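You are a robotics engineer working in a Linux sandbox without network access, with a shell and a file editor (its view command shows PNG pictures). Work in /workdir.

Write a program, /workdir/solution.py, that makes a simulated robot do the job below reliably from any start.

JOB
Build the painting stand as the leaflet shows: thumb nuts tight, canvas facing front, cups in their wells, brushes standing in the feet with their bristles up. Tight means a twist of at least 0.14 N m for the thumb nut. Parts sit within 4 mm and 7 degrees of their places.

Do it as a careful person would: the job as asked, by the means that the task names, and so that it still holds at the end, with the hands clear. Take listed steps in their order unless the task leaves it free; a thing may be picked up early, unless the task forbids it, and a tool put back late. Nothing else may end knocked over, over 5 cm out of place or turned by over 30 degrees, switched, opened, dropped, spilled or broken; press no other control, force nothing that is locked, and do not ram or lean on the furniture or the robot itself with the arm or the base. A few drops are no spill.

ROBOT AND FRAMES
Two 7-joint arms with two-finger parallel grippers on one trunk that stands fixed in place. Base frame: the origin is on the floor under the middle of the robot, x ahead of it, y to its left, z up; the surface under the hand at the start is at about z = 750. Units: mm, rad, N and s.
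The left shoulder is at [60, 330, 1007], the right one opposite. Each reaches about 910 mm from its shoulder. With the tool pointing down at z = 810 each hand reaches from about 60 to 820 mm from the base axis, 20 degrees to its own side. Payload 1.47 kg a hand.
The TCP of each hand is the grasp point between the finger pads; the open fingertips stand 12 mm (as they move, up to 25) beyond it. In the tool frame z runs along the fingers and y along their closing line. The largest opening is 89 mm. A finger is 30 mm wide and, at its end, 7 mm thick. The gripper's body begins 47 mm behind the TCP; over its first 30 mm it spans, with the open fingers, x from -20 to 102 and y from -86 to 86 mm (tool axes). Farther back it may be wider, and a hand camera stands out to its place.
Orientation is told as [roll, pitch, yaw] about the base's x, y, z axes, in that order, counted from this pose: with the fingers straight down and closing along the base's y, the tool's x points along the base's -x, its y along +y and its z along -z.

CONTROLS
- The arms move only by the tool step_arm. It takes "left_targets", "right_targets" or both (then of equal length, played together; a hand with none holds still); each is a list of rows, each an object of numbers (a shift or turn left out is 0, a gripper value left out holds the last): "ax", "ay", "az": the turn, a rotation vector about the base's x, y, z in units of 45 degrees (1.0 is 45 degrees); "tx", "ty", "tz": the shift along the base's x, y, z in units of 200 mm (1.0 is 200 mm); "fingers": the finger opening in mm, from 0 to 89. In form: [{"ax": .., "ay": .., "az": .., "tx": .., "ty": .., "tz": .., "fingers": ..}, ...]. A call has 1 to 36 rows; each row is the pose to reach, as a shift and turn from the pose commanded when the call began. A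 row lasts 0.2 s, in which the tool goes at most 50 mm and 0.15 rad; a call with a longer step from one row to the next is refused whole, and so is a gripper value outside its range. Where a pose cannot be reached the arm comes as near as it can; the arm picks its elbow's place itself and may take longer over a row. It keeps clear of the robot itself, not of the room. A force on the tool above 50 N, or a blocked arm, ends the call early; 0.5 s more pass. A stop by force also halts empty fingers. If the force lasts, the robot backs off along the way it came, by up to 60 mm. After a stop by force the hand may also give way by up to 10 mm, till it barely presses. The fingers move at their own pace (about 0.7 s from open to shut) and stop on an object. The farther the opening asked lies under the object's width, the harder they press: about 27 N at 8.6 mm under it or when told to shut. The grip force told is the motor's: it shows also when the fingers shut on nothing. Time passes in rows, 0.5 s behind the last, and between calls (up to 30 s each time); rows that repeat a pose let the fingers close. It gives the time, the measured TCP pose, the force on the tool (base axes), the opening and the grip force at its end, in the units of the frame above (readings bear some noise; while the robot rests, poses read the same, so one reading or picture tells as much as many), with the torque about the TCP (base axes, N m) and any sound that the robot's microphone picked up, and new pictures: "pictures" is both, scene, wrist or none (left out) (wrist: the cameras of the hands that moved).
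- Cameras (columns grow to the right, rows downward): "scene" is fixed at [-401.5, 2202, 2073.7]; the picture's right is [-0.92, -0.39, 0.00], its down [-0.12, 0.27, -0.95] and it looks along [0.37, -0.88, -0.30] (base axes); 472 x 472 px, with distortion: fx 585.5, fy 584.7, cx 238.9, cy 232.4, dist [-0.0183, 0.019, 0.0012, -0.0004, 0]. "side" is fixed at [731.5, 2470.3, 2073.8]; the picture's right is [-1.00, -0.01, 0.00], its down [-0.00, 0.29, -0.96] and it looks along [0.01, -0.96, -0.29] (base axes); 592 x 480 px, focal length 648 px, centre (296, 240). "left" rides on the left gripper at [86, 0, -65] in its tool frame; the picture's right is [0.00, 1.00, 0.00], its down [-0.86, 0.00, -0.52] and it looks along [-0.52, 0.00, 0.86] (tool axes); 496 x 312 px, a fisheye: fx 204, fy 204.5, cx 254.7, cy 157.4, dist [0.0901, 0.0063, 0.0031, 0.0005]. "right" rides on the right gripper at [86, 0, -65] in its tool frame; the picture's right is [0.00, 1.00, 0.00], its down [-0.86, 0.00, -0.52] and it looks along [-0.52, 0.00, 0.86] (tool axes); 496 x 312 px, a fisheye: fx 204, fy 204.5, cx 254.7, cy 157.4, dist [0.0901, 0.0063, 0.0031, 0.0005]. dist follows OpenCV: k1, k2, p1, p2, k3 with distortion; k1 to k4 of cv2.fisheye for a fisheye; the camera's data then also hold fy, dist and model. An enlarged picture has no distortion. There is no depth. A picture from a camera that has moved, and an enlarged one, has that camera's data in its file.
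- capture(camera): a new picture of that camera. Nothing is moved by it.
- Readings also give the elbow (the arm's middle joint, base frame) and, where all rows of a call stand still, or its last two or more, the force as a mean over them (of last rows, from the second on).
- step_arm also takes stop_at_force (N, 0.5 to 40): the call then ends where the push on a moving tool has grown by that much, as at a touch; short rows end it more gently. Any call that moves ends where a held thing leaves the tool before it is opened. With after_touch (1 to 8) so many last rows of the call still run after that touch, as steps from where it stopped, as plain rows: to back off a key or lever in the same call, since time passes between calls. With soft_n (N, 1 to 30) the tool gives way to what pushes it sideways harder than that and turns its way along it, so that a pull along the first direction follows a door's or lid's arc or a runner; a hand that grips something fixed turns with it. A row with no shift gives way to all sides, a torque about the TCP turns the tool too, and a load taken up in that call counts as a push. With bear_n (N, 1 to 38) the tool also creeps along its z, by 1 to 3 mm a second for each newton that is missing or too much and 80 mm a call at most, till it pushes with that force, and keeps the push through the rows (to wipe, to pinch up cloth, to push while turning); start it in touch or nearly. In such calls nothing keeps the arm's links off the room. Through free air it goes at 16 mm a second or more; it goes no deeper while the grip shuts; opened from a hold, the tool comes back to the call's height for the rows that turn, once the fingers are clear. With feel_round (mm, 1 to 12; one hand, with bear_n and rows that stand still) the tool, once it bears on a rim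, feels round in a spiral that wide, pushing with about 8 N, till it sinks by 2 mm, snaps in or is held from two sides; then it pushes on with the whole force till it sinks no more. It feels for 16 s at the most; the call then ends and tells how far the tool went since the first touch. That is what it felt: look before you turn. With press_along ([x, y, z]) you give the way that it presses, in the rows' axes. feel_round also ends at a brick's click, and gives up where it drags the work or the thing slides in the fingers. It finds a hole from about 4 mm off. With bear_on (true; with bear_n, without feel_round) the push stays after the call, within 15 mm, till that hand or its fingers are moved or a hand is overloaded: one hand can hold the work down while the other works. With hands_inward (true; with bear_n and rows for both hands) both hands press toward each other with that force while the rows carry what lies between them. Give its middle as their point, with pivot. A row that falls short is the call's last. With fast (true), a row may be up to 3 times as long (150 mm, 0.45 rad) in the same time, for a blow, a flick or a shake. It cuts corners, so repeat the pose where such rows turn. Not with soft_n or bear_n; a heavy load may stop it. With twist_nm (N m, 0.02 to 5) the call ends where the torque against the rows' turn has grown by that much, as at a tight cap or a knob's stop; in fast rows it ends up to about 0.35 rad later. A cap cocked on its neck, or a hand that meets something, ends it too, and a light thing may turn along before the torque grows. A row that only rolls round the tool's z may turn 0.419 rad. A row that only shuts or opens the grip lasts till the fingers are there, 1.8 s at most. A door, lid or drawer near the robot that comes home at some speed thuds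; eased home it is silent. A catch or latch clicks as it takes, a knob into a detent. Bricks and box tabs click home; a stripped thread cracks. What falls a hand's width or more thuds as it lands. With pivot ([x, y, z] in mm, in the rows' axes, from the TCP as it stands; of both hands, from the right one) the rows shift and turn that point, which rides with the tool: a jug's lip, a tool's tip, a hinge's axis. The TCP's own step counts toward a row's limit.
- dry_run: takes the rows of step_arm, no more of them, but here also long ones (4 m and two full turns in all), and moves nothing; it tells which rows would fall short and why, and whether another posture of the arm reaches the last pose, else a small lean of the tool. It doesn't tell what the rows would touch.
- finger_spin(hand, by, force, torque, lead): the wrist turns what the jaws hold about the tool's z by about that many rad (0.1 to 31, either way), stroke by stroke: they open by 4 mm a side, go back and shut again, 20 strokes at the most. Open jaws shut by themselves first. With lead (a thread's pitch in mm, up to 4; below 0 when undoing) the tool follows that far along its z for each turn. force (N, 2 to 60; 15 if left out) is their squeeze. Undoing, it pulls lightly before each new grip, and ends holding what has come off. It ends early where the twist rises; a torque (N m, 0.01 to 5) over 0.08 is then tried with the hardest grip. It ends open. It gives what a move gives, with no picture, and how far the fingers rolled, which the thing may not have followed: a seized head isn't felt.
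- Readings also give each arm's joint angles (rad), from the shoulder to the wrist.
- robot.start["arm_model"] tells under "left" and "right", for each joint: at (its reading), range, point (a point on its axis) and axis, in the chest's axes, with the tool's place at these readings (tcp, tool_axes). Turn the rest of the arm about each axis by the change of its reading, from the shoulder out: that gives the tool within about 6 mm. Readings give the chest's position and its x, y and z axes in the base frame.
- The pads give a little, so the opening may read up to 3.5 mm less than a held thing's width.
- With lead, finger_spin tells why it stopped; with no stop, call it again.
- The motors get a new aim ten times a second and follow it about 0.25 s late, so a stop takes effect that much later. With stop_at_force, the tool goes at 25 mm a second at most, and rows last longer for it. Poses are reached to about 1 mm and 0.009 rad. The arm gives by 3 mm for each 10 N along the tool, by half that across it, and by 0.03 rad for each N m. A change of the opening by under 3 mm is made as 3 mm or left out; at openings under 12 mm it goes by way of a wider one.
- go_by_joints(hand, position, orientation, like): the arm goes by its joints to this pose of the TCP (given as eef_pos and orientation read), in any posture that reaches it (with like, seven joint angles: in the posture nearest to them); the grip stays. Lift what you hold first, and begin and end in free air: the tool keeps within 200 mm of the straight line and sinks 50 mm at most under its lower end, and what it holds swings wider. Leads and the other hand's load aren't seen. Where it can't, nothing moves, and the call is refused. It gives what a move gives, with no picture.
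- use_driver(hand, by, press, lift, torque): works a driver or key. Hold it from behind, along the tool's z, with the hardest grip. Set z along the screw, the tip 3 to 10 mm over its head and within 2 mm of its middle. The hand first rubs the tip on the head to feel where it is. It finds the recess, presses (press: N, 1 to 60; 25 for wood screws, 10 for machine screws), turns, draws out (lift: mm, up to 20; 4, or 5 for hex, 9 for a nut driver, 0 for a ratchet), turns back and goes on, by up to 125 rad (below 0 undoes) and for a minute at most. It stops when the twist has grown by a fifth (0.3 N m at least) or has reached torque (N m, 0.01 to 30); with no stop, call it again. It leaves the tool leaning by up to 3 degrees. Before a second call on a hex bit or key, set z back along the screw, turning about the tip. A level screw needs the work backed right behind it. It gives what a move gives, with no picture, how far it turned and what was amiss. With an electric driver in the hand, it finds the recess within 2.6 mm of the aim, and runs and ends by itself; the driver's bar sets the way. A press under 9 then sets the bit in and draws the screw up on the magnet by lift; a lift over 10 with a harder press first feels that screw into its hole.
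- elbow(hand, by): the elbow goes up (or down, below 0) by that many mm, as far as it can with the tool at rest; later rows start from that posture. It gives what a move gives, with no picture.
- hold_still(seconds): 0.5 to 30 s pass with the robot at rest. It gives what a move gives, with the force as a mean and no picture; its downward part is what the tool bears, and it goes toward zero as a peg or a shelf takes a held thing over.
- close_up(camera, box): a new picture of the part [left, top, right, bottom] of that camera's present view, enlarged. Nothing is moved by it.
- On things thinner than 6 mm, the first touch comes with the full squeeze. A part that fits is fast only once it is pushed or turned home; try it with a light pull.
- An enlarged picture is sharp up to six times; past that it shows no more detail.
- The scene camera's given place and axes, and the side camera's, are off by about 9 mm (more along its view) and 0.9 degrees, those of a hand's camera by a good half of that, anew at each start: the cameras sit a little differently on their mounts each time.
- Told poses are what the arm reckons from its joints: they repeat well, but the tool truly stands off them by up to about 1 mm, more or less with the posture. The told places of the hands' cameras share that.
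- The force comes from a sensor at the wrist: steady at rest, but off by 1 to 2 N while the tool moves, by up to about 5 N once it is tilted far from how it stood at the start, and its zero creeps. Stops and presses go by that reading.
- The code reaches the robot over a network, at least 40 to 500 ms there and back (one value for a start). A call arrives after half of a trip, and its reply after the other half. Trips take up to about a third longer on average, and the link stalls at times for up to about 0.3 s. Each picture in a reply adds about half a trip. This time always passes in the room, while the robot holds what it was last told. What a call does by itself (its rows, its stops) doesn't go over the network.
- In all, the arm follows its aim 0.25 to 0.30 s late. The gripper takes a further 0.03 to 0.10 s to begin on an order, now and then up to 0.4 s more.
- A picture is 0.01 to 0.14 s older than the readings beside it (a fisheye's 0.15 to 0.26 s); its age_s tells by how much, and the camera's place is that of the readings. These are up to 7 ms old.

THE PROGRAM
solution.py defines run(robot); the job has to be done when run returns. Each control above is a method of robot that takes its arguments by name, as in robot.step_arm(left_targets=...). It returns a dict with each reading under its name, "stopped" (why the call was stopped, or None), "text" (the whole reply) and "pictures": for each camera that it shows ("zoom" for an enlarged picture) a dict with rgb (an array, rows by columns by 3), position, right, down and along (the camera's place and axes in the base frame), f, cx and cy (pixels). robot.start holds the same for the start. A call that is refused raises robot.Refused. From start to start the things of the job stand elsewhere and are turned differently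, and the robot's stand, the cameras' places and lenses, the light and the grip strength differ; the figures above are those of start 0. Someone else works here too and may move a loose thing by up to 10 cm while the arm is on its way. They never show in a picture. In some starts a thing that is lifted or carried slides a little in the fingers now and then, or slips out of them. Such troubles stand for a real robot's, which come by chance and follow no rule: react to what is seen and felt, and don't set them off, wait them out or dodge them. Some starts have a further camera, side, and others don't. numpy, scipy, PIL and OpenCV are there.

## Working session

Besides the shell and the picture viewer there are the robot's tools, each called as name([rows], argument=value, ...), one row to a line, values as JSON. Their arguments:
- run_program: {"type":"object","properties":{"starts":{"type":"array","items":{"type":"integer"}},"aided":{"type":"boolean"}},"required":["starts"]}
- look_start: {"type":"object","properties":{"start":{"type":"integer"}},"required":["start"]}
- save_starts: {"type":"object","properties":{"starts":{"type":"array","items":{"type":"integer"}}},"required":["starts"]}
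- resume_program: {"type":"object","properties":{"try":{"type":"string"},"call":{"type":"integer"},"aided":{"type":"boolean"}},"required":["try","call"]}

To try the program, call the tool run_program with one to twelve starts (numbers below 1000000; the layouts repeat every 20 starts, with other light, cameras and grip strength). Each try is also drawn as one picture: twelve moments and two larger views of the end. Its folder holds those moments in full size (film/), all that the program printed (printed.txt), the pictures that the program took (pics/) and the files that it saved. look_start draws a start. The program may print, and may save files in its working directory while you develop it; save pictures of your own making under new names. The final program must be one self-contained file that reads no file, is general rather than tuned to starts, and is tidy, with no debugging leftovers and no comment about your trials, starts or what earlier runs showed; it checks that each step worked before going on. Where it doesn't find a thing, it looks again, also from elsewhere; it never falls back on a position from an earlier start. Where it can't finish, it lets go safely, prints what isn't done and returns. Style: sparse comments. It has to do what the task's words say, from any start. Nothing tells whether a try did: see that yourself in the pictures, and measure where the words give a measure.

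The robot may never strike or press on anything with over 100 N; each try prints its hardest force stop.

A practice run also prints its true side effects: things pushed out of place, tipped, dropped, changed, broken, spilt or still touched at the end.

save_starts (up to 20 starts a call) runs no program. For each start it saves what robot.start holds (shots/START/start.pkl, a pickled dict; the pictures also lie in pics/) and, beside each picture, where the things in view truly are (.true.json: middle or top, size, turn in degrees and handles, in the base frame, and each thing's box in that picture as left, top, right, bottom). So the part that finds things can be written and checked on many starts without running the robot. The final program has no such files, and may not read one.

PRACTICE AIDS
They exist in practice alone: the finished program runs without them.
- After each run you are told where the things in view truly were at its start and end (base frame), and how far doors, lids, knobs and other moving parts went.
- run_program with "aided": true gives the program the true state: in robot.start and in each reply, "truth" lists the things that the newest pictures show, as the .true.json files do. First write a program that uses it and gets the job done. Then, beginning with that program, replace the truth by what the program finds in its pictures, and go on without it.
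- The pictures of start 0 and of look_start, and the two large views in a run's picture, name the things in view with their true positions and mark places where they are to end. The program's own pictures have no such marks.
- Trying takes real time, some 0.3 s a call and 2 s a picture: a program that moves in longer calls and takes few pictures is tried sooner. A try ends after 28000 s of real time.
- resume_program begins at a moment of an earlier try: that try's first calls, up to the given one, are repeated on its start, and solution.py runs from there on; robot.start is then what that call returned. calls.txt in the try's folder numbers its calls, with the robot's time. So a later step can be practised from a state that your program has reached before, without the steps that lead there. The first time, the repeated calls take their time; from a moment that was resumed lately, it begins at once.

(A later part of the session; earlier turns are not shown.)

```bash
cd /workdir && cat src/70_act.py
```

```text
# ---------------------------------------------------------------- handling

class Lost(Trouble):
    """A part is not where it was thought to be."""

    def __init__(self, part, how):
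        super().__init__(f'the {part.kind.name} {how}')
        self.part = part


def check_grip(plan):
    arm = plan.arm
    if arm.width < plan.shut + 2:
        arm.load = None
        raise Lost(plan.part, 'is not between the fingers')


def take(plan):
    """Looks at the part once more from just before it, grips it and lifts it."""
    arm, part, rig = plan.arm, plan.part, plan.arm.rig
    park(arm.other)
    travel(arm, plan.pick)
    open_up(arm)
    touch = apply(plan.start @ plan.grasp, tip_of(plan.width) * Z)
    views = arm.close_ups(np.r_[part.boxes.corners(), around(touch, 30)], around(touch, 22))
    sigma = (3, 3, 0.2, 0.001, 0.001, 0.03) if part.flat else (3, 3, 2, 0.03, 0.03, 0.03)
    body = Body(part.kind, plan.start, sigma, shaded=True)
    body.traces = fit([body], views, rig.blind(part) + part.kind.props_at(plan.start), 5)
    dev.draw('take', body.traces, views)
    dev.keep('take', (plan, views))
    dev.log('take', part.kind.name, twist_between(plan.start, body.T) * dev.K, body.score)
    if body.score < (0.35 if part.inspected else 0.6):
        part.sure = False
        raise Lost(part, 'is not where it was') if part.inspected or body.score < 0.3 else Trouble(f'the {part.kind.name} lies askew')
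    part.T = plan.start = body.T
    at = part.T @ plan.grasp
    if hand_boxes(opening_for(plan.width)).at(at).gap(Room(arm, [part]).things) < -0.7:
        raise Trouble(f'there is no room to grip the {part.kind.name} there')
    arm.rows([pose(plan.pick_way) @ at] * 2, fingers=opening_for(plan.width))
    arm.move(pose(0.4 * plan.pick_way) @ at, 12)
    stopped = arm.move(at, stop_at_force=7)
    dev.log('down', stopped and stopped[:20], twist_between(at, arm.T) * dev.K, arm.force)
    part.sure = part.inspected = False
    if norm(arm.T[:3, 3] - at[:3, 3]) > 2.5:
        arm.move(pose(plan.pick_way) @ at)
        raise Trouble(f'the fingers met something on their way to the {part.kind.name}')
    arm.grip(plan.shut)
    dev.log('gripped', arm.width, arm.force, arm.torque)
    if not plan.shut + 2 < arm.width < plan.width + 2.5:
        arm.grip(max(arm.width, plan.width) + 10)
        arm.move(pose(plan.pick_way) @ at)
        raise Trouble(f'the fingers did not close on the {part.kind.name} as they should')
    arm.load, arm.hold = part, inv(arm.T) @ part.T
    arm.hold[1, 3] = inv(plan.grasp)[1, 3]
    stopped = arm.move(raised(arm.aim, part.lift), 15)
    part.lift, part.flat = LIFT, False
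    dev.log('lifted', stopped, arm.width, arm.force, arm.torque)
    check_grip(plan)


def watch(arm, hosts, spots, postures):
    """Brings the other hand's camera to where it shows the spots best; tells whether it could."""
    rig, other = arm.rig, arm.other
    spot = spots.mean(0)
    eyes = spot + sphere_of_eyes((15, 30, 48), np.array([160, 230]) + 0.3 * norm(spots - spot).max())
    room = Room(other, postures=postures)
    eyes = eyes[room.boxes.distance(eyes).min(1) > 35]
    hand = hand_boxes(arm.width).at(arm.T)
    cost = norm(eyes - spot) / 150 + 0.001 * norm(eyes - other.chain.point[0])
    for group in ([arm.load], hosts):
        seen = sum(in_sight(p, spots, 30, eyes, rig.blind(p) + hand) for p in group)
        cost -= 1.5 * np.log((seen + 1) / (seen.max() + 1))
    own = unit(spot - apply(arm.T, CAMERA[:3, 3]))
    ways = unit(spot - eyes)
    cost += 2 * (ways @ own) ** 2 + 1.5 * (unit(ways[:, :2]) @ own[:2]) ** 2
    return visit(other, vantages(other, spot, eyes, cost, room, spots))


def both_views(arm, groups, watched):
    views = arm.close_ups(*groups)
    if arm.station:
        arm.station.firm = True
    if watched:
        views += arm.other.close_ups(*groups)
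        if arm.other.station:
            arm.other.station.firm = False
            arm.other.station.blind = blind_boxes(arm.other.width).at(arm.other.T) + hand_boxes(arm.width).at(arm.T)
    return views


def fit_with(hosts, shape, T, sigma, axes, views, blind, reach, firmly):
    """Fits a part together with the built parts that it goes with; gives its body and theirs.
    If firmly, the part stays at T till the rest has settled."""
    bodies = [Body(p.kind, p.T, (1.5, 1.5, 1.5) + ((LEVEL, LEVEL) if p.kind.name == 'beam' else (2e-4, 2e-4)) + (5e-4,), shaded=True)
              for p in hosts]
    if firmly:
        fit([Body(shape, T, 0.004 * np.array(sigma), axes, True)] + bodies, views, blind, reach, (1.5, 0.003))
    body = Body(shape, T, sigma, axes, True)
    body.traces = fit([body] + bodies, views, blind, 1.3 if firmly else reach, (1.5, 0.003))
    body.worth += 0.02 * firmly * body.count
    return body, bodies


def shift_stand(rig, hosts, bodies, spot):
    """Takes the hosts to be where they were seen, and the rest of the stand along with them."""
    seen = [(host, body) for host, body in zip(hosts, bodies) if body.score > 0.45]
    if seen:
        shift = np.mean([apply(body.T @ inv(host.T), spot) - spot for host, body in seen], 0)
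        for part in rig.parts:
            if part.built:
                part.T = next((body.T for host, body in seen if host is part), pose(shift) @ part.T)


def measure(arm, hosts, spots, watched, reach):
    """Finds how the held part sits in the fingers and where its hosts stand; tells whether it saw the part."""
    rig, part = arm.rig, arm.load
    groups = [around(spot, 22) for spot in spots] + [np.r_[part.boxes.corners(), around(spots.mean(0), 60)]]
    views, blind = both_views(arm, groups, watched), rig.blind(part, *hosts)
    dev.keep('measure', (arm, hosts, views, reach))
    shape = part.kind.scaled((arm.width / 16, 1, 1)) if part.kind.name == 'canvas' else part.kind
    play = (1, 0.2, 1, 0.002, 0.02, 0.002), arm.T[:3, :3]
    fits = [fit_with(hosts, shape, part.T, *play, views, blind, reach, True)]
    if fits[0][0].score < 0.88:
        fits.append(fit_with(hosts, shape, part.T, *play, views, blind, max(reach, 4), False))
    if max(held.score for held, _ in fits) < 0.72:
        pads = arm.T @ pose((tip_of(arm.width) - 10) * Z)
        slides = [pose((x, 0, z)) for x in (0, -7, 7) for z in (0, -7, 7)] + [spin(t * Y) for t in (-0.4, -0.2, -0.08, 0.08, 0.2, 0.4)]
        rivals = [Body(shape, pads @ slide @ inv(pads) @ part.T, *play, True) for slide in slides]
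        for rival in rivals:
            fit([rival], views, rig.blind(part), 6)
        fits.append(fit_with(hosts, shape, max(rivals, key=lambda b: b.worth).T, *play, views, blind, 3, False))
        fits[-1][0].worth -= 0.04 * fits[-1][0].count
    held, bodies = max(fits, key=lambda f: f[0].worth)
    dev.draw('measure', held.traces, views, len(groups))
    dev.log('measure', [round(float(f[0].score), 2) for f in fits], *[f'{p.kind.name} {(twist_between(p.T, b.T) * dev.K).round(1)} {b.score:.2f}' for p, b in zip([part] + hosts, [held] + bodies)], (views[-1].station.sway * dev.K).round(1) if watched else '')
    shift_stand(rig, hosts, bodies, spots.mean(0))
    if held.score > 0.4:
        part.T, arm.hold = held.T, inv(arm.T) @ held.T
    return held.score > 0.4


def sink(arm, depth, marks, force):
    """Lowers the tool by the depth or till it meets something, slowly near the marks where it may."""
    steps = [0.0]
    while steps[-1] < depth:
        free = min((mark - 3.5 - steps[-1] for mark in marks if mark + 3.5 > steps[-1]), default=0)
        steps.append(min(steps[-1] + np.clip(free, 0.8, 10), depth))
    arm.rest()
    return arm.rows([raised(arm.aim, -step) for step in steps[1:]], stop_at_force=force)


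def wiggle(arm, radius, force):
    """Leans lightly on the held part while it circles."""
    rows = [pose(radius * min((k + 2) / 10, 1) * np.array([np.cos(1.1 * k), np.sin(1.1 * k), 0])) @ arm.aim for k in range(14)]
    arm.rows(rows + [arm.aim] * 2, bear_n=force, press_along=[0, 0, -1])


def let_go(plan):
    arm = plan.arm
    if arm.width < opening_for(plan.width) - 3:
        arm.grip(opening_for(plan.width))
    arm.load = None
    arm.move(pose(plan.put_way) @ arm.aim, 12)
    open_up(arm)


def free_spots(rig, part, T):
    """Poses like T at which the part would rest on a clear piece of the board, the handiest first."""
    others = Boxes.join([rig.props] + [p.boxes for p in rig.parts if p is not part])
    flat = laid_flat(part.kind, T, rig.middle[2])
    poses = np.array([pose(np.r_[rig.middle[:2] + (x, y) - flat[:2, 3], 0]) @ flat
                      for x in range(-100, 101, 20) for y in range(-380, 381, 20)])
    corners = placed(part.kind.solid, poses).corners().reshape(len(poses), -1, 3)[..., :2] - rig.middle[:2]
    gaps = gaps_at(part.kind.solid, poses, others, 60).min(1)
    cost = norm(poses[:, :2, 3] - (450, 0)) / 6 - gaps
    cost[(gaps < 14) | (np.abs(corners) > (118, 405)).any((1, 2))] = np.inf
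    while np.isfinite(cost).any():
        best = poses[cost.argmin()]
        cost[norm(poses[:, :2, 3] - best[:2, 3]) < 50] = np.inf
        yield best


def set_down(plan):
    """Puts the held part on the board at the plan's goal."""
    arm, part, rig = plan.arm, plan.part, plan.arm.rig
    travel(arm, plan.put)
    check_grip(plan)
    measure(arm, [], part.place[None], False, 5)
    arm.move(raised(plan.goal, 6) @ inv(arm.hold))
    sink(arm, 9, [6], 3)
    let_go(plan)
    views = arm.close_ups(np.r_[part.boxes.corners(), around(part.place, 30)])
    body = settled(part.kind, laid_flat(part.kind, part.T, rig.middle[2]), views, rig.blind(part), 5, None, FLAT)
    dev.draw('set_down', body.traces, views)
    dev.log('set down', twist_between(plan.goal, body.T) * dev.K, body.score)
    part.T, part.flat, part.sure = body.T, True, body.score > 0.6


def put_aside(plan):
    """Takes the held part away from the stand and lays it on the board as it lay before."""
    arm, part, rig = plan.arm, plan.part, plan.arm.rig
    if plan.stroke and norm(part.place[:2] - plan.goal[:2, 3]) < 30:
        arm.move(raised(arm.aim, max(plan.goal[2, 3] + plan.stroke + HOVER - part.place[2], 0)), 8)
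    park(arm.other)
    room = Room(arm, [part], [])
    for drop, yaw in itertools.product((0, 6, 14), (0, 90, -90, 180)):
        for goal in itertools.islice(free_spots(rig, part, spin(yaw * DEG * Z) @ plan.start), 8):
            aside = Plan(arm, part, plan.start, inv(arm.hold), plan.width, raised(goal, drop), 0.0)
            if aside.can_put(room, arm.q):
                return set_down(aside)
    raise Trouble(f'there is no place to put the {part.kind.name} down')


def unload(plan):
    """Lowers the held part right where it is till it touches, and lets go."""
    arm = plan.arm
    sink(arm, 400, [500], 4)
    plan.put_way, plan.part.sure = 45 * unit(Z - arm.T[:3, 2]), False
    let_go(plan)


@functools.cache
def turns_needed(kind):
    """Per axis that can be up while the part stands, how many turns about the fingers' line bring it upright."""
    axes, size = np.r_[np.eye(3), -np.eye(3)], kind.high - kind.low
    lines = np.array([S[:3, axis] for S in kind.turns for axis, _ in kind.pinches])
    steps = {k: 0 for k in range(6) if any(S[2, :3] @ axes[k] > 0.99 for S in kind.turns)}
    for step in (1, 2):
        for a, b in itertools.product(list(steps), range(6)):
            if axes[a] @ axes[b] == 0 and np.abs(lines @ cross(axes[a], axes[b])).max() > 0.99:
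                steps.setdefault(b, step)
    return [(step, axes[k]) for k, step in steps.items() if np.delete(size, k % 3).min() > 0.1 * size[k % 3]]


def detour(rig, part, goal, stroke):
    """A plan to set the part down where and how it can be taken anew for its seat, or None."""
    lying = part.T
    for _, up in turns_needed(part.kind):
        if up @ lying[2, :3] < -0.5:
            continue
        top = lying[:3, :3] @ up
        T = spin(unit(cross(top, Z)) * angle(top, Z)) @ lying
        way = part.kind.way(T)
        spots = [free_spots(rig, part, spin((yaw * DEG - np.arctan2(way[1], way[0])) * Z) @ T)
                 for yaw in ((0,) if part.kind.round and abs(up[2]) else (90, 0, 270, 180, 45, 135))]
        for stop in itertools.islice(filter(lambda s: s is not None, itertools.chain(*itertools.zip_longest(*spots))), 12):
            part.T = stop
            onward = best_plan(rig, part, goal, stroke)
            part.T = lying
            plan = onward and best_plan(rig, part, stop)
            if plan:
                return plan
    return None
```

```bash
cd /workdir && cat src/80_job.py && cat dev.py
```

```text
# ---------------------------------------------------------------- the job

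class Seat:
    """A place in the stand. Its part comes down into it from the first of the levels and can catch at each of them;
    it first meets its hosts at the spots."""

    def __init__(self, rig, title, place, hosts, levels, spots, push=5.0):
        self.rig, self.title, self.kind = rig, title, KIT[title.split()[-1]]
        self.place, self.hosts, self.levels, self.stroke = np.array(place, float), hosts, levels, levels[0]
        self.spots, self.push, self.part = np.array(spots, float), push, None

    @property
    def nominal(self):
        return self.rig.beam.T @ pose(self.place)

    @property
    def parts(self):
        return [host.part for host in self.hosts]

    def frame(self, lift=0.0):
        """The part's pose that far over the seat, as the hosts really stand."""
        entry = raised(self.nominal, self.stroke)
        spots = apply(entry, self.spots)
        moves = [host.part.T @ inv(host.nominal) for host in self.hosts]
        real = np.array([apply(move, spot) for move, spot in zip(itertools.cycle(moves), spots)])
        yaw = turn_of(moves[0])[2]
        if len(moves) > 1:
            yaw = cross(unit(spots[0] - spots[1]), unit(real[0] - real[1]))[2]
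        entry = nudged(entry, np.r_[0, 0, 0, 0, 0, 0 if self.kind.round else yaw])
        return pose((real - apply(entry, self.spots)).mean(0) + (lift - self.stroke) * Z) @ entry

    def height(self, part):
        return part.place[2] - self.frame()[2, 3]


def leaflet(rig):
    """The seats in the leaflet's order."""
    sides = {'left': 1, 'right': -1}
    base = Seat(rig, 'beam', (0, 0, 0), [], [0], [])
    base.part = rig.beam

    def pair(name, x, y, z, hosts, levels, spots, push):
        return [Seat(rig, f'{side} {name}', (x, s * y, z), [host], levels, spots, push)
                for (side, s), host in zip(sides.items(), hosts)]

    def on_posts(name, x, z, levels, bottom):
        return Seat(rig, name, (x, 0, z), posts, levels, [(-x, s * POST_Y, bottom) for s in sides.values()], 6)

    feet = pair('foot', 0, FOOT_Y, 13, [base] * 2, [32, 12], [(-24, 0, -13), (24, 0, -13)], 3.5)
    posts = pair('post', 0, POST_Y, 117, [base] * 2, [26], [(0, 0, -111)], 5)
    blocks = pair('block', 0, POST_Y, 47, posts, [196, 174], [(0, 0, -15)], 6)
    ledge = on_posts('ledge', -5.5, 69, [166, 144], -7)
    canvas = Seat(rig, 'canvas', (-17, 0, 118), [ledge], [8], [(0, 66, -50), (0, -66, -50)], 4)
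    clamp = on_posts('clamp', -12.5, 175, [60, 38], -7)
    rail = on_posts('rail', 0, 212, [22], -6)
    mast = Seat(rig, 'mast', (0, 0, 132), [rail], [206, 170, 163, 64, 20], [(0, 0, -120)], 5)
    washers = pair('washer', 0, POST_Y, 220, posts, [10], [(0, 0, -2)], 3)
    nuts = pair('nut', 0, POST_Y, 229.5, posts, [6], [(0, 0, -7.5)], 3)
    cups = pair('cup', -6, WELL_Y, 82, [ledge] * 2, [8], [(0, 0, -14)], 3.5)
    brushes = pair('brush', BRUSH_X, FOOT_Y, 75, feet, [16], [(0, 0, -65)], 3)
    return [*feet, *posts, *blocks, ledge, canvas, clamp, rail, mast, *washers, *nuts, *cups, *brushes]


OVER, TWIST = 3.0, 0.22


def line_up(plan, seat, lift, watched, reach):
    """Brings the held part to that height over its seat, as exactly as the arm allows."""
    arm, part = plan.arm, plan.part
    for _ in range(3):
        measure(arm, seat.parts, apply(raised(part.T, -2), seat.spots), watched, reach)
        wanted, reach = seat.frame(lift), 1.5
        miss, askew_by = apply(wanted, seat.spots) - apply(part.T, seat.spots), twist_between(part.T, wanted)[3:]
        dev.log('off', miss.ravel(), askew_by * 1e3)
        if norm(miss[:, :2]).max() < 0.5 and norm(askew_by[:2 if part.kind.round else 3]) < 0.012:
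            return
        arm.shift(wanted @ inv(arm.hold))
        check_grip(plan)


def bring_over(plan, seat):
    """Carries the part to just over its seat, with the other hand watching; tells whether that hand does."""
    arm, part = plan.arm, plan.part
    travel(arm, plan.put)
    check_grip(plan)
    measure(arm, seat.parts, apply(seat.frame(seat.stroke + HOVER / 2), seat.spots), False, 5)
    plan.goal, plan.grasp, way = seat.frame(), inv(arm.hold), plan.put_way
    seated = plan.goal @ plan.grasp
    if hand_boxes(arm.width).at(seated).gap(Room(arm).things) < -0.5:
        raise Trouble(f'the {part.kind.name} has slid too far in the fingers')
    arm.move(raised(seated, seat.stroke + HOVER / 2), 15)
    arm.move(raised(seated, seat.stroke + 5), 2, stop_at_force=4)
    path = arm.chain.follow(between(arm.T, seated) + between(seated, pose(way) @ seated), arm.q[None])[0][0]
    watched = watch(arm, seat.parts, apply(seat.frame(seat.stroke), seat.spots), [arm.q, *path])
    dev.log('watched', watched, arm.other.T[:3, 3], arm.other.T[:3, 2])
    check_grip(plan)
    line_up(plan, seat, seat.stroke + 5, watched, 3)
    return watched


def push_home(plan, seat, watched):
    """Lowers the part into its seat; where it catches, it is circled, or looked at and set right.
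    Tells whether it went all the way."""
    arm, part = plan.arm, plan.part
    home = seat.stroke - 1 if part.kind.name == 'nut' else 0
    best, fruitless = np.inf, 0
    while fruitless < 7:
        height = seat.height(part)
        stopped = sink(arm, height - home + OVER, [height - level for level in seat.levels + [home]], seat.push + fruitless // 2)
        check_grip(plan)
        left = seat.height(part) - home
        dev.log('descent', bool(stopped), 'left', left, arm.force, arm.torque)
        best, fruitless = min(best, left), 0 if left < best - 3 else fruitless + 1
        if left < 1.5 or fruitless > 1 and left < min(5, seat.stroke / 2):
            return left < 1.5
        if fruitless % 2 == 0:
            wiggle(arm, 1.1 + 0.2 * fruitless, seat.push)
            dev.log('wiggled', seat.height(part) - home, arm.force)
        else:
            arm.move(raised(arm.aim, 1.5))
            line_up(plan, seat, seat.height(part), watched, 3)
    raise Trouble(f'the {seat.title} does not go in')


def tighten(plan, seat):
    arm = plan.arm
    park(arm.other)
    for _ in range(3):
        reply = arm.call('finger_spin', hand=arm.name, by=25.0, torque=TWIST, lead=1.0)
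        arm.aim = arm.T.copy()
        dev.log('spun', reply['stopped'], seat.height(plan.part), arm.width, reply['text'][-700:], list(reply))
        if reply['stopped']:
            return
    raise Trouble(f'the {seat.title} does not get tight')


def sits_in(seat, part, views):
    """Whether the views show the part in its seat. If they show it near by, it is taken to be there."""
    rig = seat.rig
    look = (2, 2, 3, 0.02, 0.02, 0.02), None, views, rig.blind(part, *seat.parts)
    dev.keep('after', (seat, part, views))
    fits = [fit_with(seat.parts, part.kind, seat.frame(), *look, 3, True)]
    if fits[0][0].score < 0.85:
        fits += [fit_with(seat.parts, part.kind, T, *look, 6, False) for T in (seat.frame(), part.T)]
    body, bodies = max(fits, key=lambda f: f[0].worth)
    dev.draw('after', body.traces, views)
    if body.score > 0.45:
        shift_stand(rig, seat.parts, bodies, body.T[:3, 3])
        part.T = body.T
    off = twist_between(seat.frame(), body.T)
    dev.log('after', seat.title, off * dev.K, [round(float(f[0].score), 2) for f in fits], [round(float(b.score), 2) for b in bodies], apply(inv(rig.beam.T), part.place))
    return body.score > 0.45 and norm(off[:2]) < 3 and -OVER < off[2] < 2.5 and norm(off[3:5 if part.kind.round else 6]) < 5 * DEG


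def build_in(plan, seat):
    arm, part = plan.arm, plan.part
    watched = bring_over(plan, seat)
    home = push_home(plan, seat, watched)
    if part.kind.name == 'nut':
        tighten(plan, seat)
        watched = False
    let_go(plan)
    groups = np.r_[part.boxes.corners(), around(part.place, 35)], around(apply(part.T, seat.spots).mean(0), 45)
    if not (home and sits_in(seat, part, both_views(arm, groups, watched))
            or sits_in(seat, part, close_looks(seat.rig, part))):
        part.lift = max(LIFT, seat.stroke - seat.height(part) + HOVER)
        raise Trouble(f'the {seat.title} does not sit in its place')
    seat.part, part.built, part.T = part, True, seat.frame(min(seat.height(part), 0) * (seat.height(part) < -2))


def find_again(rig, part):
    """Forgets where the part was and searches for it, beginning there."""
    rig.parts.remove(part)
    near = np.clip(part.place, rig.middle - (110, 420, 0), rig.middle + (150, 420, 0))
    dev.log('search', part.kind.name, near)
    search(rig, [part.kind], [[near + 110 * Y, near - 110 * Y], *whole_table(rig)])


def loose_parts(rig, kind):
    """The loose parts of a kind, once it is sure how each of them lies."""
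    for _ in range(4):
        parts = [p for p in rig.parts if p.kind is kind and not p.built]
        if not parts and search(rig, [kind], whole_table(rig)):
            break
        for part in parts:
            if not part.sure and not inspect(rig, part):
                find_again(rig, part)
        parts = [p for p in rig.parts if p.kind is kind and not p.built]
        if parts and all(p.sure for p in parts):
            return parts
    raise Trouble(f'no loose {kind.name} is to be found')


def fill(seat):
    """Builds a part into the seat, by way of the board if it has to be taken anew."""
    rig, trouble = seat.rig, None
    for _ in range(8):
        plan = None
        try:
            parts = loose_parts(rig, seat.kind)
            direct = filter(None, [best_plan(rig, part, seat.frame(), seat.stroke) for part in parts])
            plan = min(direct, key=lambda p: p.cost, default=None) or next(
                filter(None, (detour(rig, part, seat.frame(), seat.stroke) for part in parts)), None)
            if plan is None:
                parts[0].sure = False
                raise Trouble(f'the {seat.kind.name} can not be gripped where it lies')
            dev.log('plan', seat.kind.name, plan.arm.name, 'direct' if plan.stroke else 'DETOUR', 'cost', float(plan.cost), 'tip', apply(plan.grasp, tip_of(plan.width) * Z).round(), 'w', float(plan.width), 'pick z', (plan.start @ plan.grasp)[:3, 2], 'put z', (plan.goal @ plan.grasp)[:3, 2], 'x', (plan.goal @ plan.grasp)[:3, 0])
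            take(plan)
            if plan.stroke:
                return build_in(plan, seat)
            set_down(plan)
        except Trouble as error:
            trouble = error
            print(f'{seat.title}: {trouble}')
            dev.log('TROUBLE', seat.title, trouble)
            recover(rig, plan, trouble)
    raise Trouble(f'the {seat.title} could not be built in: {trouble}')


def recover(rig, plan, trouble):
    """Gets the hands empty and clear, and finds a part that has got lost."""
    lost = isinstance(trouble, Lost)
    if plan and not lost:
        plan.part.failed.append((plan.arm, plan.start @ plan.grasp))
    if plan and plan.arm.load:
        try:
            put_aside(plan)
        except Lost:
            lost = True
        except Trouble:
            unload(plan)
    for arm in rig.arms:
        open_up(arm)
        if isinstance(trouble, NoWay):
            with contextlib.suppress(NoWay):
                park(arm)
    if lost:
        find_again(rig, plan.part)


def run(robot):
    dev.robot = robot = dev.wrap(robot)
    rig, seats = Rig(robot), []
    try:
        first = find_beam(rig)
        seats = leaflet(rig)
        calibrate(first)
        calibrate(first.other)
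        search(rig, STOCK, whole_table(rig))
        rig.furnish()
        for seat in seats:
            dev.log('=====', seat.title)
            fill(seat)
            dev.keep(seat.title.replace(' ', '_'), (rig, seats))
    except Trouble as trouble:
        print(f'Stopped: {trouble}.')
        dev.log('STOPPED', trouble)
    for arm in rig.arms:
        try:
            park(arm)
        except Trouble as trouble:
            print(f'Not parked: {trouble}.')
    undone = [seat.title for seat in seats if seat.part is None]
    print('The stand is built.' if seats and not undone else f'Not done: {", ".join(undone) or "all of it"}.')
import pickle, time, os
from PIL import Image
np.set_printoptions(precision=2, suppress=True, linewidth=200)
class Dev:
    verbose = 0
    K = (1, 1, 1, 1e3, 1e3, 1e3)
    def __init__(s):
        s.calls = 0; s.clock = 0; s.n = 0; s.t0 = time.time(); s.file = 'log.txt'; s.text = ''
    def log(s, *a, level=0):
        if level > s.verbose: return
        t = ' '.join(('%.2f' % x if isinstance(x, float) else str(x)) for x in a)
        t = '[%d %.0fs c%.0f] %s' % (s.calls, s.clock, time.process_time(), t)
        if s.file is None: print(t)
        else: open(s.file, 'a').write(t + '\n')
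    def wrap(s, robot):
        class R:
            start, Refused = robot.start, robot.Refused
            def __getattr__(r, name):
                def f(**k):
                    s.calls += 1
                    try: reply = getattr(robot, name)(**k)
                    except robot.Refused as e:
                        s.log('REFUSED', name, e, {a: np.round(b, 2).tolist() for a, b in k.items() if a in ('position', 'orientation', 'like')}); raise
                    s.clock = reply.get('clock', s.clock); s.text = reply.get('text', '')
                    opts = {a: b for a, b in k.items() if not a.endswith('targets') and a not in ('like',)}
                    if s.file: open('texts.txt', 'a').write('#%d %s %s\n%s\n' % (s.calls, name, opts, s.text if name not in ('capture', 'close_up') else ''))
                    return reply
                return f
        return R()
    def draw(s, name, traces, views, cols=4):
        ims = []
        for v in views:
            im = np.ascontiguousarray(v.rgb).copy()
            for t in traces:
                if t.view is v:
                    m = t.misses()[0]; ok = ((np.abs(m) < np.maximum(1.3, .25 * t.scale)[:, None]) * t.merit).max(1) > 0.15
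                    for (x, y), o in zip(v.project(apply(t.body.T, t.P)), ok):
                        cv2.circle(im, (int(x * 16), int(y * 16)), 16, (0, 255, 0) if o else (255, 0, 255), -1, cv2.LINE_AA, 4)
            ims.append(im[::-1, ::-1])
        if not ims: return
        cols = min(cols, len(ims)); h = max(i.shape[0] for i in ims)
        M = np.zeros((-(-len(ims) // cols) * h, cols * 496, 3), np.uint8)
        for k, i in enumerate(ims): M[k // cols * h:k // cols * h + i.shape[0], k % cols * 496:k % cols * 496 + i.shape[1]] = i
        Image.fromarray(M).save('d%04d_%s.jpg' % (s.calls, name), quality=88)
    def keep(s, name, thing):
        class P(pickle.Pickler):
            def persistent_id(p, o):
                if isinstance(o, Kind): return ('kind', o.name)
                if isinstance(o, np.ndarray) and o.dtype == np.uint8 and o.ndim == 3: return ('jpg', cv2.imencode('.jpg', o[..., ::-1], [1, 97, cv2.IMWRITE_JPEG_SAMPLING_FACTOR, cv2.IMWRITE_JPEG_SAMPLING_FACTOR_444])[1].tobytes())
                if isinstance(o, Trace): return ('none', '')
                if type(o).__name__ == 'R': return ('robot', '')
                if isinstance(o, type) and globals().get(o.__name__) is o: return ('class', o.__name__)
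        if s.file: P(open('k%04d_%s.pkl' % (s.calls, name), 'wb')).dump(thing)
    def load(s, path, robot=None):
        class U(pickle.Unpickler):
            def persistent_load(u, p): return None if p[0] == 'none' else np.ascontiguousarray(cv2.imdecode(np.frombuffer(p[1], np.uint8), 1)[..., ::-1]) if p[0] == 'jpg' else KIT[p[1]] if p[0] == 'kind' else globals()[p[1]] if p[0] == 'class' else robot
        return U(open(path, 'rb')).load()
dev = Dev()
OVER = 12
```

```bash
cd /workdir && cat src/20_paint.py src/30_fit.py src/45_arm.py
```

```text
# Colours as log(R/G), log(G/B) under white light, and their spreads.
PAINTS = {'beech': (0.30, 0.43, 0.09, 0.16), 'cherry': (0.57, 0.52, 0.14, 0.2), 'walnut': (0.38, 0.24, 0.14, 0.15),
          'brass': (0.25, 1.0, 0.14, 0.4), 'red': (1.1, 0.0, 0.5, 0.3), 'steel': (0.0, 0.02, 0.15, 0.22),
          'linen': (0.03, 0.03, 0.13, 0.18)}


def chroma(rgb, tint):
    log = np.log(rgb + 4.0)
    return log[..., 0] - log[..., 1] - tint[0], log[..., 1] - log[..., 2] - tint[1]


def sky_blue(rgb, tint):
    return np.clip((-0.07 - chroma(rgb, tint)[1]) / 0.12, 0, 1)


def likeness(rgb, paint, tint, spread=1.0):
    u, v = chroma(rgb, tint)
    u0, v0, du, dv = np.multiply(PAINTS[paint], (1, 1, spread, spread))
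    if paint == 'linen':
        v = np.maximum(v, v0)
    burnt = np.clip((rgb[..., 0] - 235) / 15, 0, 1)
    u, v = np.maximum(u, burnt * u0), np.where(burnt > 0, np.maximum(v, np.minimum(v0, 0.5 * burnt * v0 + 2 * v)), v)
    return 1 / (1 + (((u - u0) / du) ** 2 + ((v - v0) / dv) ** 2) ** 2 / 4)


# ---------------------------------------------------------------- pictures and fitting

class Eye:
    """A hand camera: how it sits on its mount and how it tints."""

    def __init__(self):
        self.mount = np.eye(4)
        self.tint = np.zeros(2)


class Station:
    """One resting pose of a camera; sway is how far it stands off the told place."""

    def __init__(self, eye, told, blind):
        self.eye, self.told, self.blind = eye, told, blind
        self.sway, self.firm = np.zeros(6), False

    @property
    def T(self):
        return nudged(self.told @ self.eye.mount, self.sway)


def camera_pose(picture):
    u, _, v = np.linalg.svd(np.c_[picture['right'], picture['down'], picture['along']])
    return pose(picture['position'], u @ v)


class View:
    def __init__(self, picture, station):
        self.station = station
        self.rgb = picture['rgb']
        self.f = np.array([picture['f'], picture.get('fy', picture['f'])])
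        self.centre = np.array([picture['cx'], picture['cy']]) - 0.5
        self.bend = picture['dist'] if picture.get('model') == 'fisheye' else None

    def pixels(self, local):
        if self.bend is None:
            return self.centre + self.f * local[:, :2] / np.maximum(local[:, 2:], 1e-3)
        r = norm(local[:, :2]) + 1e-9
        t = np.arctan2(r, local[:, 2])
        t = t * np.polyval(np.r_[self.bend[::-1], 1], t * t)
        return self.centre + self.f * local[:, :2] * (t / r)[:, None]

    def project(self, points):
        return self.pixels(apply(inv(self.station.T), np.atleast_2d(points)))

    def inside(self, uv, margin=3):
        h, w = self.rgb.shape[:2]
        ok = (uv[:, 0] > margin) & (uv[:, 0] < w - 1 - margin) & (uv[:, 1] > margin) & (uv[:, 1] < h - 1 - margin)
        return ok if self.bend is None else ok & (norm(uv - self.centre) < 238)

    def sample(self, uv):
        uv = uv.astype(np.float32)
        return cv2.remap(self.rgb.astype(np.float32), uv[..., 0], uv[..., 1], cv2.INTER_LINEAR,
                         borderMode=cv2.BORDER_REPLICATE)


class Body:
    """A shape at a pose, tied to a prior: sigma holds mm along and rad about the given axes.
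    The colour of a shaded one counts less."""

    def __init__(self, shape, T, sigma, axes=None, shaded=False):
        self.shape, self.T, self.prior, self.shaded = shape, T.copy(), T.copy(), shaded
        frame = np.kron(np.eye(2), np.eye(3) if axes is None else axes)
        self.info = frame @ np.diag(1 / np.square(np.array(sigma, float))) @ frame.T
        self.score = self.worth = self.count = self.lead = 0.0
        self.flat, self.traces = False, []


class Trace:
    """The edges of one body in one view, and the steps in the picture that lie near them."""

    def __init__(self, body, view, blind, reach):
        self.body, self.view = body, view
        eye = view.station.T[:3, 3]
        P, tangent, out, weight, kind = body.shape.seen_from(apply(inv(body.T), eye), view.f[0])
        world, R = apply(body.T, P), body.T[:3, :3]
        uv = view.project(world)
        along = (view.project(world + 0.1 * tangent @ R.T) - uv) * 10
        scale = view.f[0] / norm(world - eye)
        keep = view.inside(uv, 4) & (norm(along) > 0.2 * scale)
        keep[keep] = ~blind.hides(world[keep] + 0.3 * out[keep] @ R.T, eye)
        self.P, self.weight, self.kind = P[keep], weight[keep], kind[keep]
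        if not keep.any():
            return
        self.uv, along, self.scale = uv[keep], unit(along[keep]), scale[keep]
        self.normal = along[:, ::-1] * (1, -1)
        outward = view.project(world[keep] + 0.1 * out[keep] @ R.T) - self.uv
        self.normal[(outward * self.normal).sum(1) < 0] *= -1
        self.find_steps(along, int(np.clip(reach * np.median(self.scale), 3, 45)) + 4)

    def find_steps(self, along, reach):
        s = np.arange(-reach, reach + 1.0)
        line = self.uv[:, None] + s[None, :, None] * self.normal[:, None]
        wide = np.clip(0.3 * np.median(self.scale), 0.7, 2.0)
        strip = self.view.sample(np.concatenate([line + k * wide * along[:, None] for k in (-1, 0, 1)]))
        strip = cv2.GaussianBlur(strip.reshape(3, *line.shape[:2], 3).mean(0), (5, 1), 0.8)
        step = np.zeros_like(strip)
        step[:, 1:-1] = strip[:, 2:] - strip[:, :-2]
        grey = step.mean(2, keepdims=True)
        power = np.sqrt(grey[..., 0] ** 2 + 2 * ((step - grey) ** 2).sum(2)) / (strip.mean(2) + 50)
        paint, tint = self.body.shape.paint, self.view.station.eye.tint
        inner = np.roll(likeness(strip, paint, tint, 1 + self.body.shaded), 3, 1)
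        outer = np.roll(likeness(strip, paint, tint), -3, 1)
        kind = self.kind[:, None]
        suits = np.where(kind == 0, (0.1 + 0.9 * inner) * (1 - 0.6 * outer),
                         np.where(kind == 1, 0.1 + 0.5 * np.minimum(inner, outer),
                                  np.where(kind == 2, 0.1 + 0.9 * inner, 0.7)))
        a, b, c = np.roll(power, 1, 1), power, np.roll(power, -1, 1)
        merit = np.where((b > a) & (b >= c), b * b / (b * b + 0.06 ** 2) * suits, 0)
        merit[:, :3] = merit[:, -3:] = 0
        best = np.argsort(-merit, 1)[:, :4]
        self.merit = np.take_along_axis(merit, best, 1)
        self.offset = np.take_along_axis(s + 0.5 * (a - c) / np.minimum(a - 2 * b + c, -1e-9), best, 1)
        self.offset[self.merit == 0] = 1e3

    def misses(self):
        """How far each step lies from the edge as it now projects, and that edge's gradient."""
        C = self.view.station.T
        world = apply(self.body.T, self.P)
        local = apply(inv(C), world)
        at = (self.view.pixels(local) * self.normal).sum(1)
        slope = np.stack([(self.view.pixels(local + 0.01 * e) * self.normal).sum(1) - at for e in (X, Y, Z)], 1)
        miss = self.offset - (at - (self.uv * self.normal).sum(1))[:, None]
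        return miss, 100 * slope @ C[:3, :3].T, world


def fit(bodies, views, blind=Boxes(), reach=4.0, sway=None, mounts=False):
    """Moves the bodies (and, if asked, the cameras) till their edges lie on those in the views."""
    stations = list({id(v.station): v.station for v in views}.values())
    free = list(bodies) + (stations if sway else []) + (list({s.eye: 0 for s in stations}) if mounts else [])
    slot = {id(item): slice(6 * i, 6 * i + 6) for i, item in enumerate(free)}
    stages = [reach]
    while stages[-1] > 0.6:
        stages.append(stages[-1] / 2.5)
    for stage in stages + [0.0]:
        traces = []
        for body in bodies:
            others = Boxes.join([blind] + [b.shape.opaque.at(b.T) for b in bodies if b is not body])
            traces += [Trace(body, v, others + v.station.blind, stage) for v in views]
        traces = [t for t in traces if len(t.P)]
        for share in (0.6, 0.4, 0.25):
            H, g = np.zeros((6 * len(free),) * 2), np.zeros(6 * len(free))
            for item in free:
                k = slot[id(item)]
                if isinstance(item, Body):
                    info, off = item.info, twist_between(item.prior, item.T)
                elif isinstance(item, Station):
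                    info, off = np.diag((1e4 if item.firm else 1) / np.square(np.repeat(sway, 3))), item.sway
                else:
                    info, off = np.diag(1 / np.square([6, 6, 6, 0.012, 0.012, 0.012])), twist_between(np.eye(4), item.mount)
                H[k, k] += info
                g[k] -= info @ off
            for t in traces:
                miss, slope, world = t.misses()
                sigma = np.maximum(share * stage * t.scale, 0.9)[:, None]
                odds = t.merit * np.exp(-0.5 * np.minimum((miss / sigma) ** 2, 60))
                total = odds.sum(1) + 1e-12
                wanted = (odds * miss).sum(1) / total
                weight = t.weight * total / (total + 0.12) / (1 + (sigma[:, 0] / 1.5) ** 2)
                C = t.view.station.T
                J = np.zeros((len(world), len(g)))
                J[:, slot[id(t.body)]] = np.c_[slope, cross(world - t.body.T[:3, 3], slope)]
                moved = -np.c_[slope, cross(world - C[:3, 3], slope)]
                if sway:
                    J[:, slot[id(t.view.station)]] = moved
                if mounts:
                    J[:, slot[id(t.view.station.eye)]] = moved @ np.kron(np.eye(2), t.view.station.told[:3, :3])
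                H += J.T @ (J * weight[:, None])
                g += J.T @ (weight * wanted)
            change = np.linalg.solve(H, g)
            for item in free:
                k = slot[id(item)]
                if isinstance(item, Body):
                    item.T = nudged(item.T, change[k])
                elif isinstance(item, Station):
                    item.sway = item.sway + change[k]
                else:
                    item.mount = nudged(item.mount, change[k])
    for body in bodies:
        rate(body, [t for t in traces if t.body is body])
    return traces


def rate(body, traces):
    """score: the share of its edges that the pictures bear out; worth: by how much those outweigh the rest."""
    body.score = body.worth = body.count = 0.0
    if traces:
        met = np.concatenate([np.minimum(2.5 * (t.merit * (np.abs(t.misses()[0]) < np.maximum(1.3, 0.25 * t.scale)[:, None]))
                                         .max(1), 1) for t in traces])
        kind, weight = np.concatenate([t.kind for t in traces]), np.concatenate([t.weight for t in traces])
        weight = weight * np.where(kind == 1, 0.25, 1)
        body.count = weight.sum()
        body.score = (met * weight).sum() / (body.count + 3)
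        body.worth = ((met - 0.55) * weight).sum()


class Trouble(Exception):
    """A step did not work out; the message says how."""


class NoWay(Trouble):
    pass


class Arm:
    """One arm: its last readings, the pose that it was last told, and what it holds."""

    def __init__(self, rig, name, start):
        self.rig, self.name = rig, name
        self.side = 1 if name == 'left' else -1
        self.chain = Chain(start['arm_model'][name], pose(start['chest position'], np.array(start['chest axes']).T))
        self.eye, self.lens = Eye(), start['pictures'][name]
        self.load = self.hold = self.station = None
        self.read(start)
        self.aim = self.T.copy()

    def read(self, reply):
        def get(key):
            return np.array(reply[f'{self.name}_{key}'], float)
        self.T = pose(get('eef_pos'), Rotation.from_euler('xyz', get('orientation')).as_matrix() @ TOOL_DOWN)
        self.q, self.width = get('joint angles'), float(get('width'))
        self.force, self.torque = get('wrist_force'), get('ft_torque')
        if self.load:
            self.load.T = self.T @ self.hold

    @property
    def other(self):
        return self.rig.arms[1 - self.rig.arms.index(self)]

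    @property
    def boxes(self):
        return hand_boxes(self.width) + (self.load.kind.solid.at(self.hold) if self.load else Boxes())

    def ask(self, control, **arguments):
        robot = self.rig.robot
        try:
            return getattr(robot, control)(**arguments)
        except robot.Refused as refusal:
            raise Trouble(f'{control} was refused: {refusal}') from None

    def call(self, control, **arguments):
        reply = self.ask(control, **arguments)
        for arm in self.rig.arms:
            arm.read(reply)
        self.station = None
        return reply

    def rows(self, poses, fingers=None, **options):
        """Plays the poses; gives why that was stopped, or None."""
        for first in range(0, len(poses), 36):
            rows = []
            for T in poses[first:first + 36]:
                twist = twist_between(self.aim, T)
                rows.append(dict(zip(('tx', 'ty', 'tz', 'ax', 'ay', 'az'),
                                     np.r_[twist[:3] / 200, twist[3:] / (45 * DEG)].tolist())))
                if fingers is not None:
                    rows[-1]['fingers'] = float(np.clip(fingers, 0, OPEN))
            reply = self.call('step_arm', **{f'{self.name}_targets': rows}, **options)
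            drifts = reply['stopped'] or 'bear_n' in options or 'soft_n' in options
            self.aim = self.T.copy() if drifts else T.copy()
            if reply['stopped']:
                return reply['stopped']
        return None

    def move(self, T, step=30.0, **options):
        return self.rows(between(self.aim, T, step), **options)

    def shift(self, T, **options):
        """A fine move to T that also makes up for part of the arm's present miss."""
        return self.move(nudged(T, 0.5 * twist_between(self.T, self.aim)), **options)

    def grip(self, opening):
        self.rows([self.aim], fingers=opening)

    def rest(self, seconds=0.5):
        self.call('hold_still', seconds=seconds)

    def swing(self, q):
        T = self.chain.forward(q)[0][0]
        angles = Rotation.from_matrix(T[:3, :3] @ TOOL_DOWN).as_euler('xyz')
        try:
            reply = self.call('go_by_joints', hand=self.name, position=T[:3, 3].tolist(), orientation=angles.tolist(),
                              like=q.tolist())
        except Trouble:
            if np.abs(q - self.q).max() > 0.35:
                return self.swing((q + self.q) / 2) or self.swing(q)
            return self.move(T, 20)
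        self.aim = self.T.copy() if reply['stopped'] else T
        return reply['stopped']

    def view(self, picture):
        if self.station is None:
            self.station = Station(self.eye, camera_pose(picture), blind_boxes(self.width).at(self.T))
        return View(picture, self.station)

    def whole_view(self):
        return self.view(self.ask('capture', camera=self.name)['pictures'][self.name])

    def zoom(self, middle, half):
        size = np.array(self.lens['rgb'].shape[1::-1])
        half = np.clip(half, size[0] / 12, size[1] / 2)
        middle = np.clip(middle, half, size - half)
        box = np.r_[middle - half, middle + half].round().astype(int).tolist()
        return self.view(self.ask('close_up', camera=self.name, box=box)['pictures']['zoom'])

    def close_ups(self, *groups):
        """A close-up of each group of points that is in view."""
        whole, views = View(self.lens, Station(self.eye, self.T @ CAMERA, Boxes())), []
        for points in groups:
            uv = whole.project(points)
            uv = uv[whole.inside(uv, -20)]
            if len(uv):
                views.append(self.zoom((uv.min(0) + uv.max(0)) / 2, np.ptp(uv, axis=0).max() / 2 + 4))
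        return views
```

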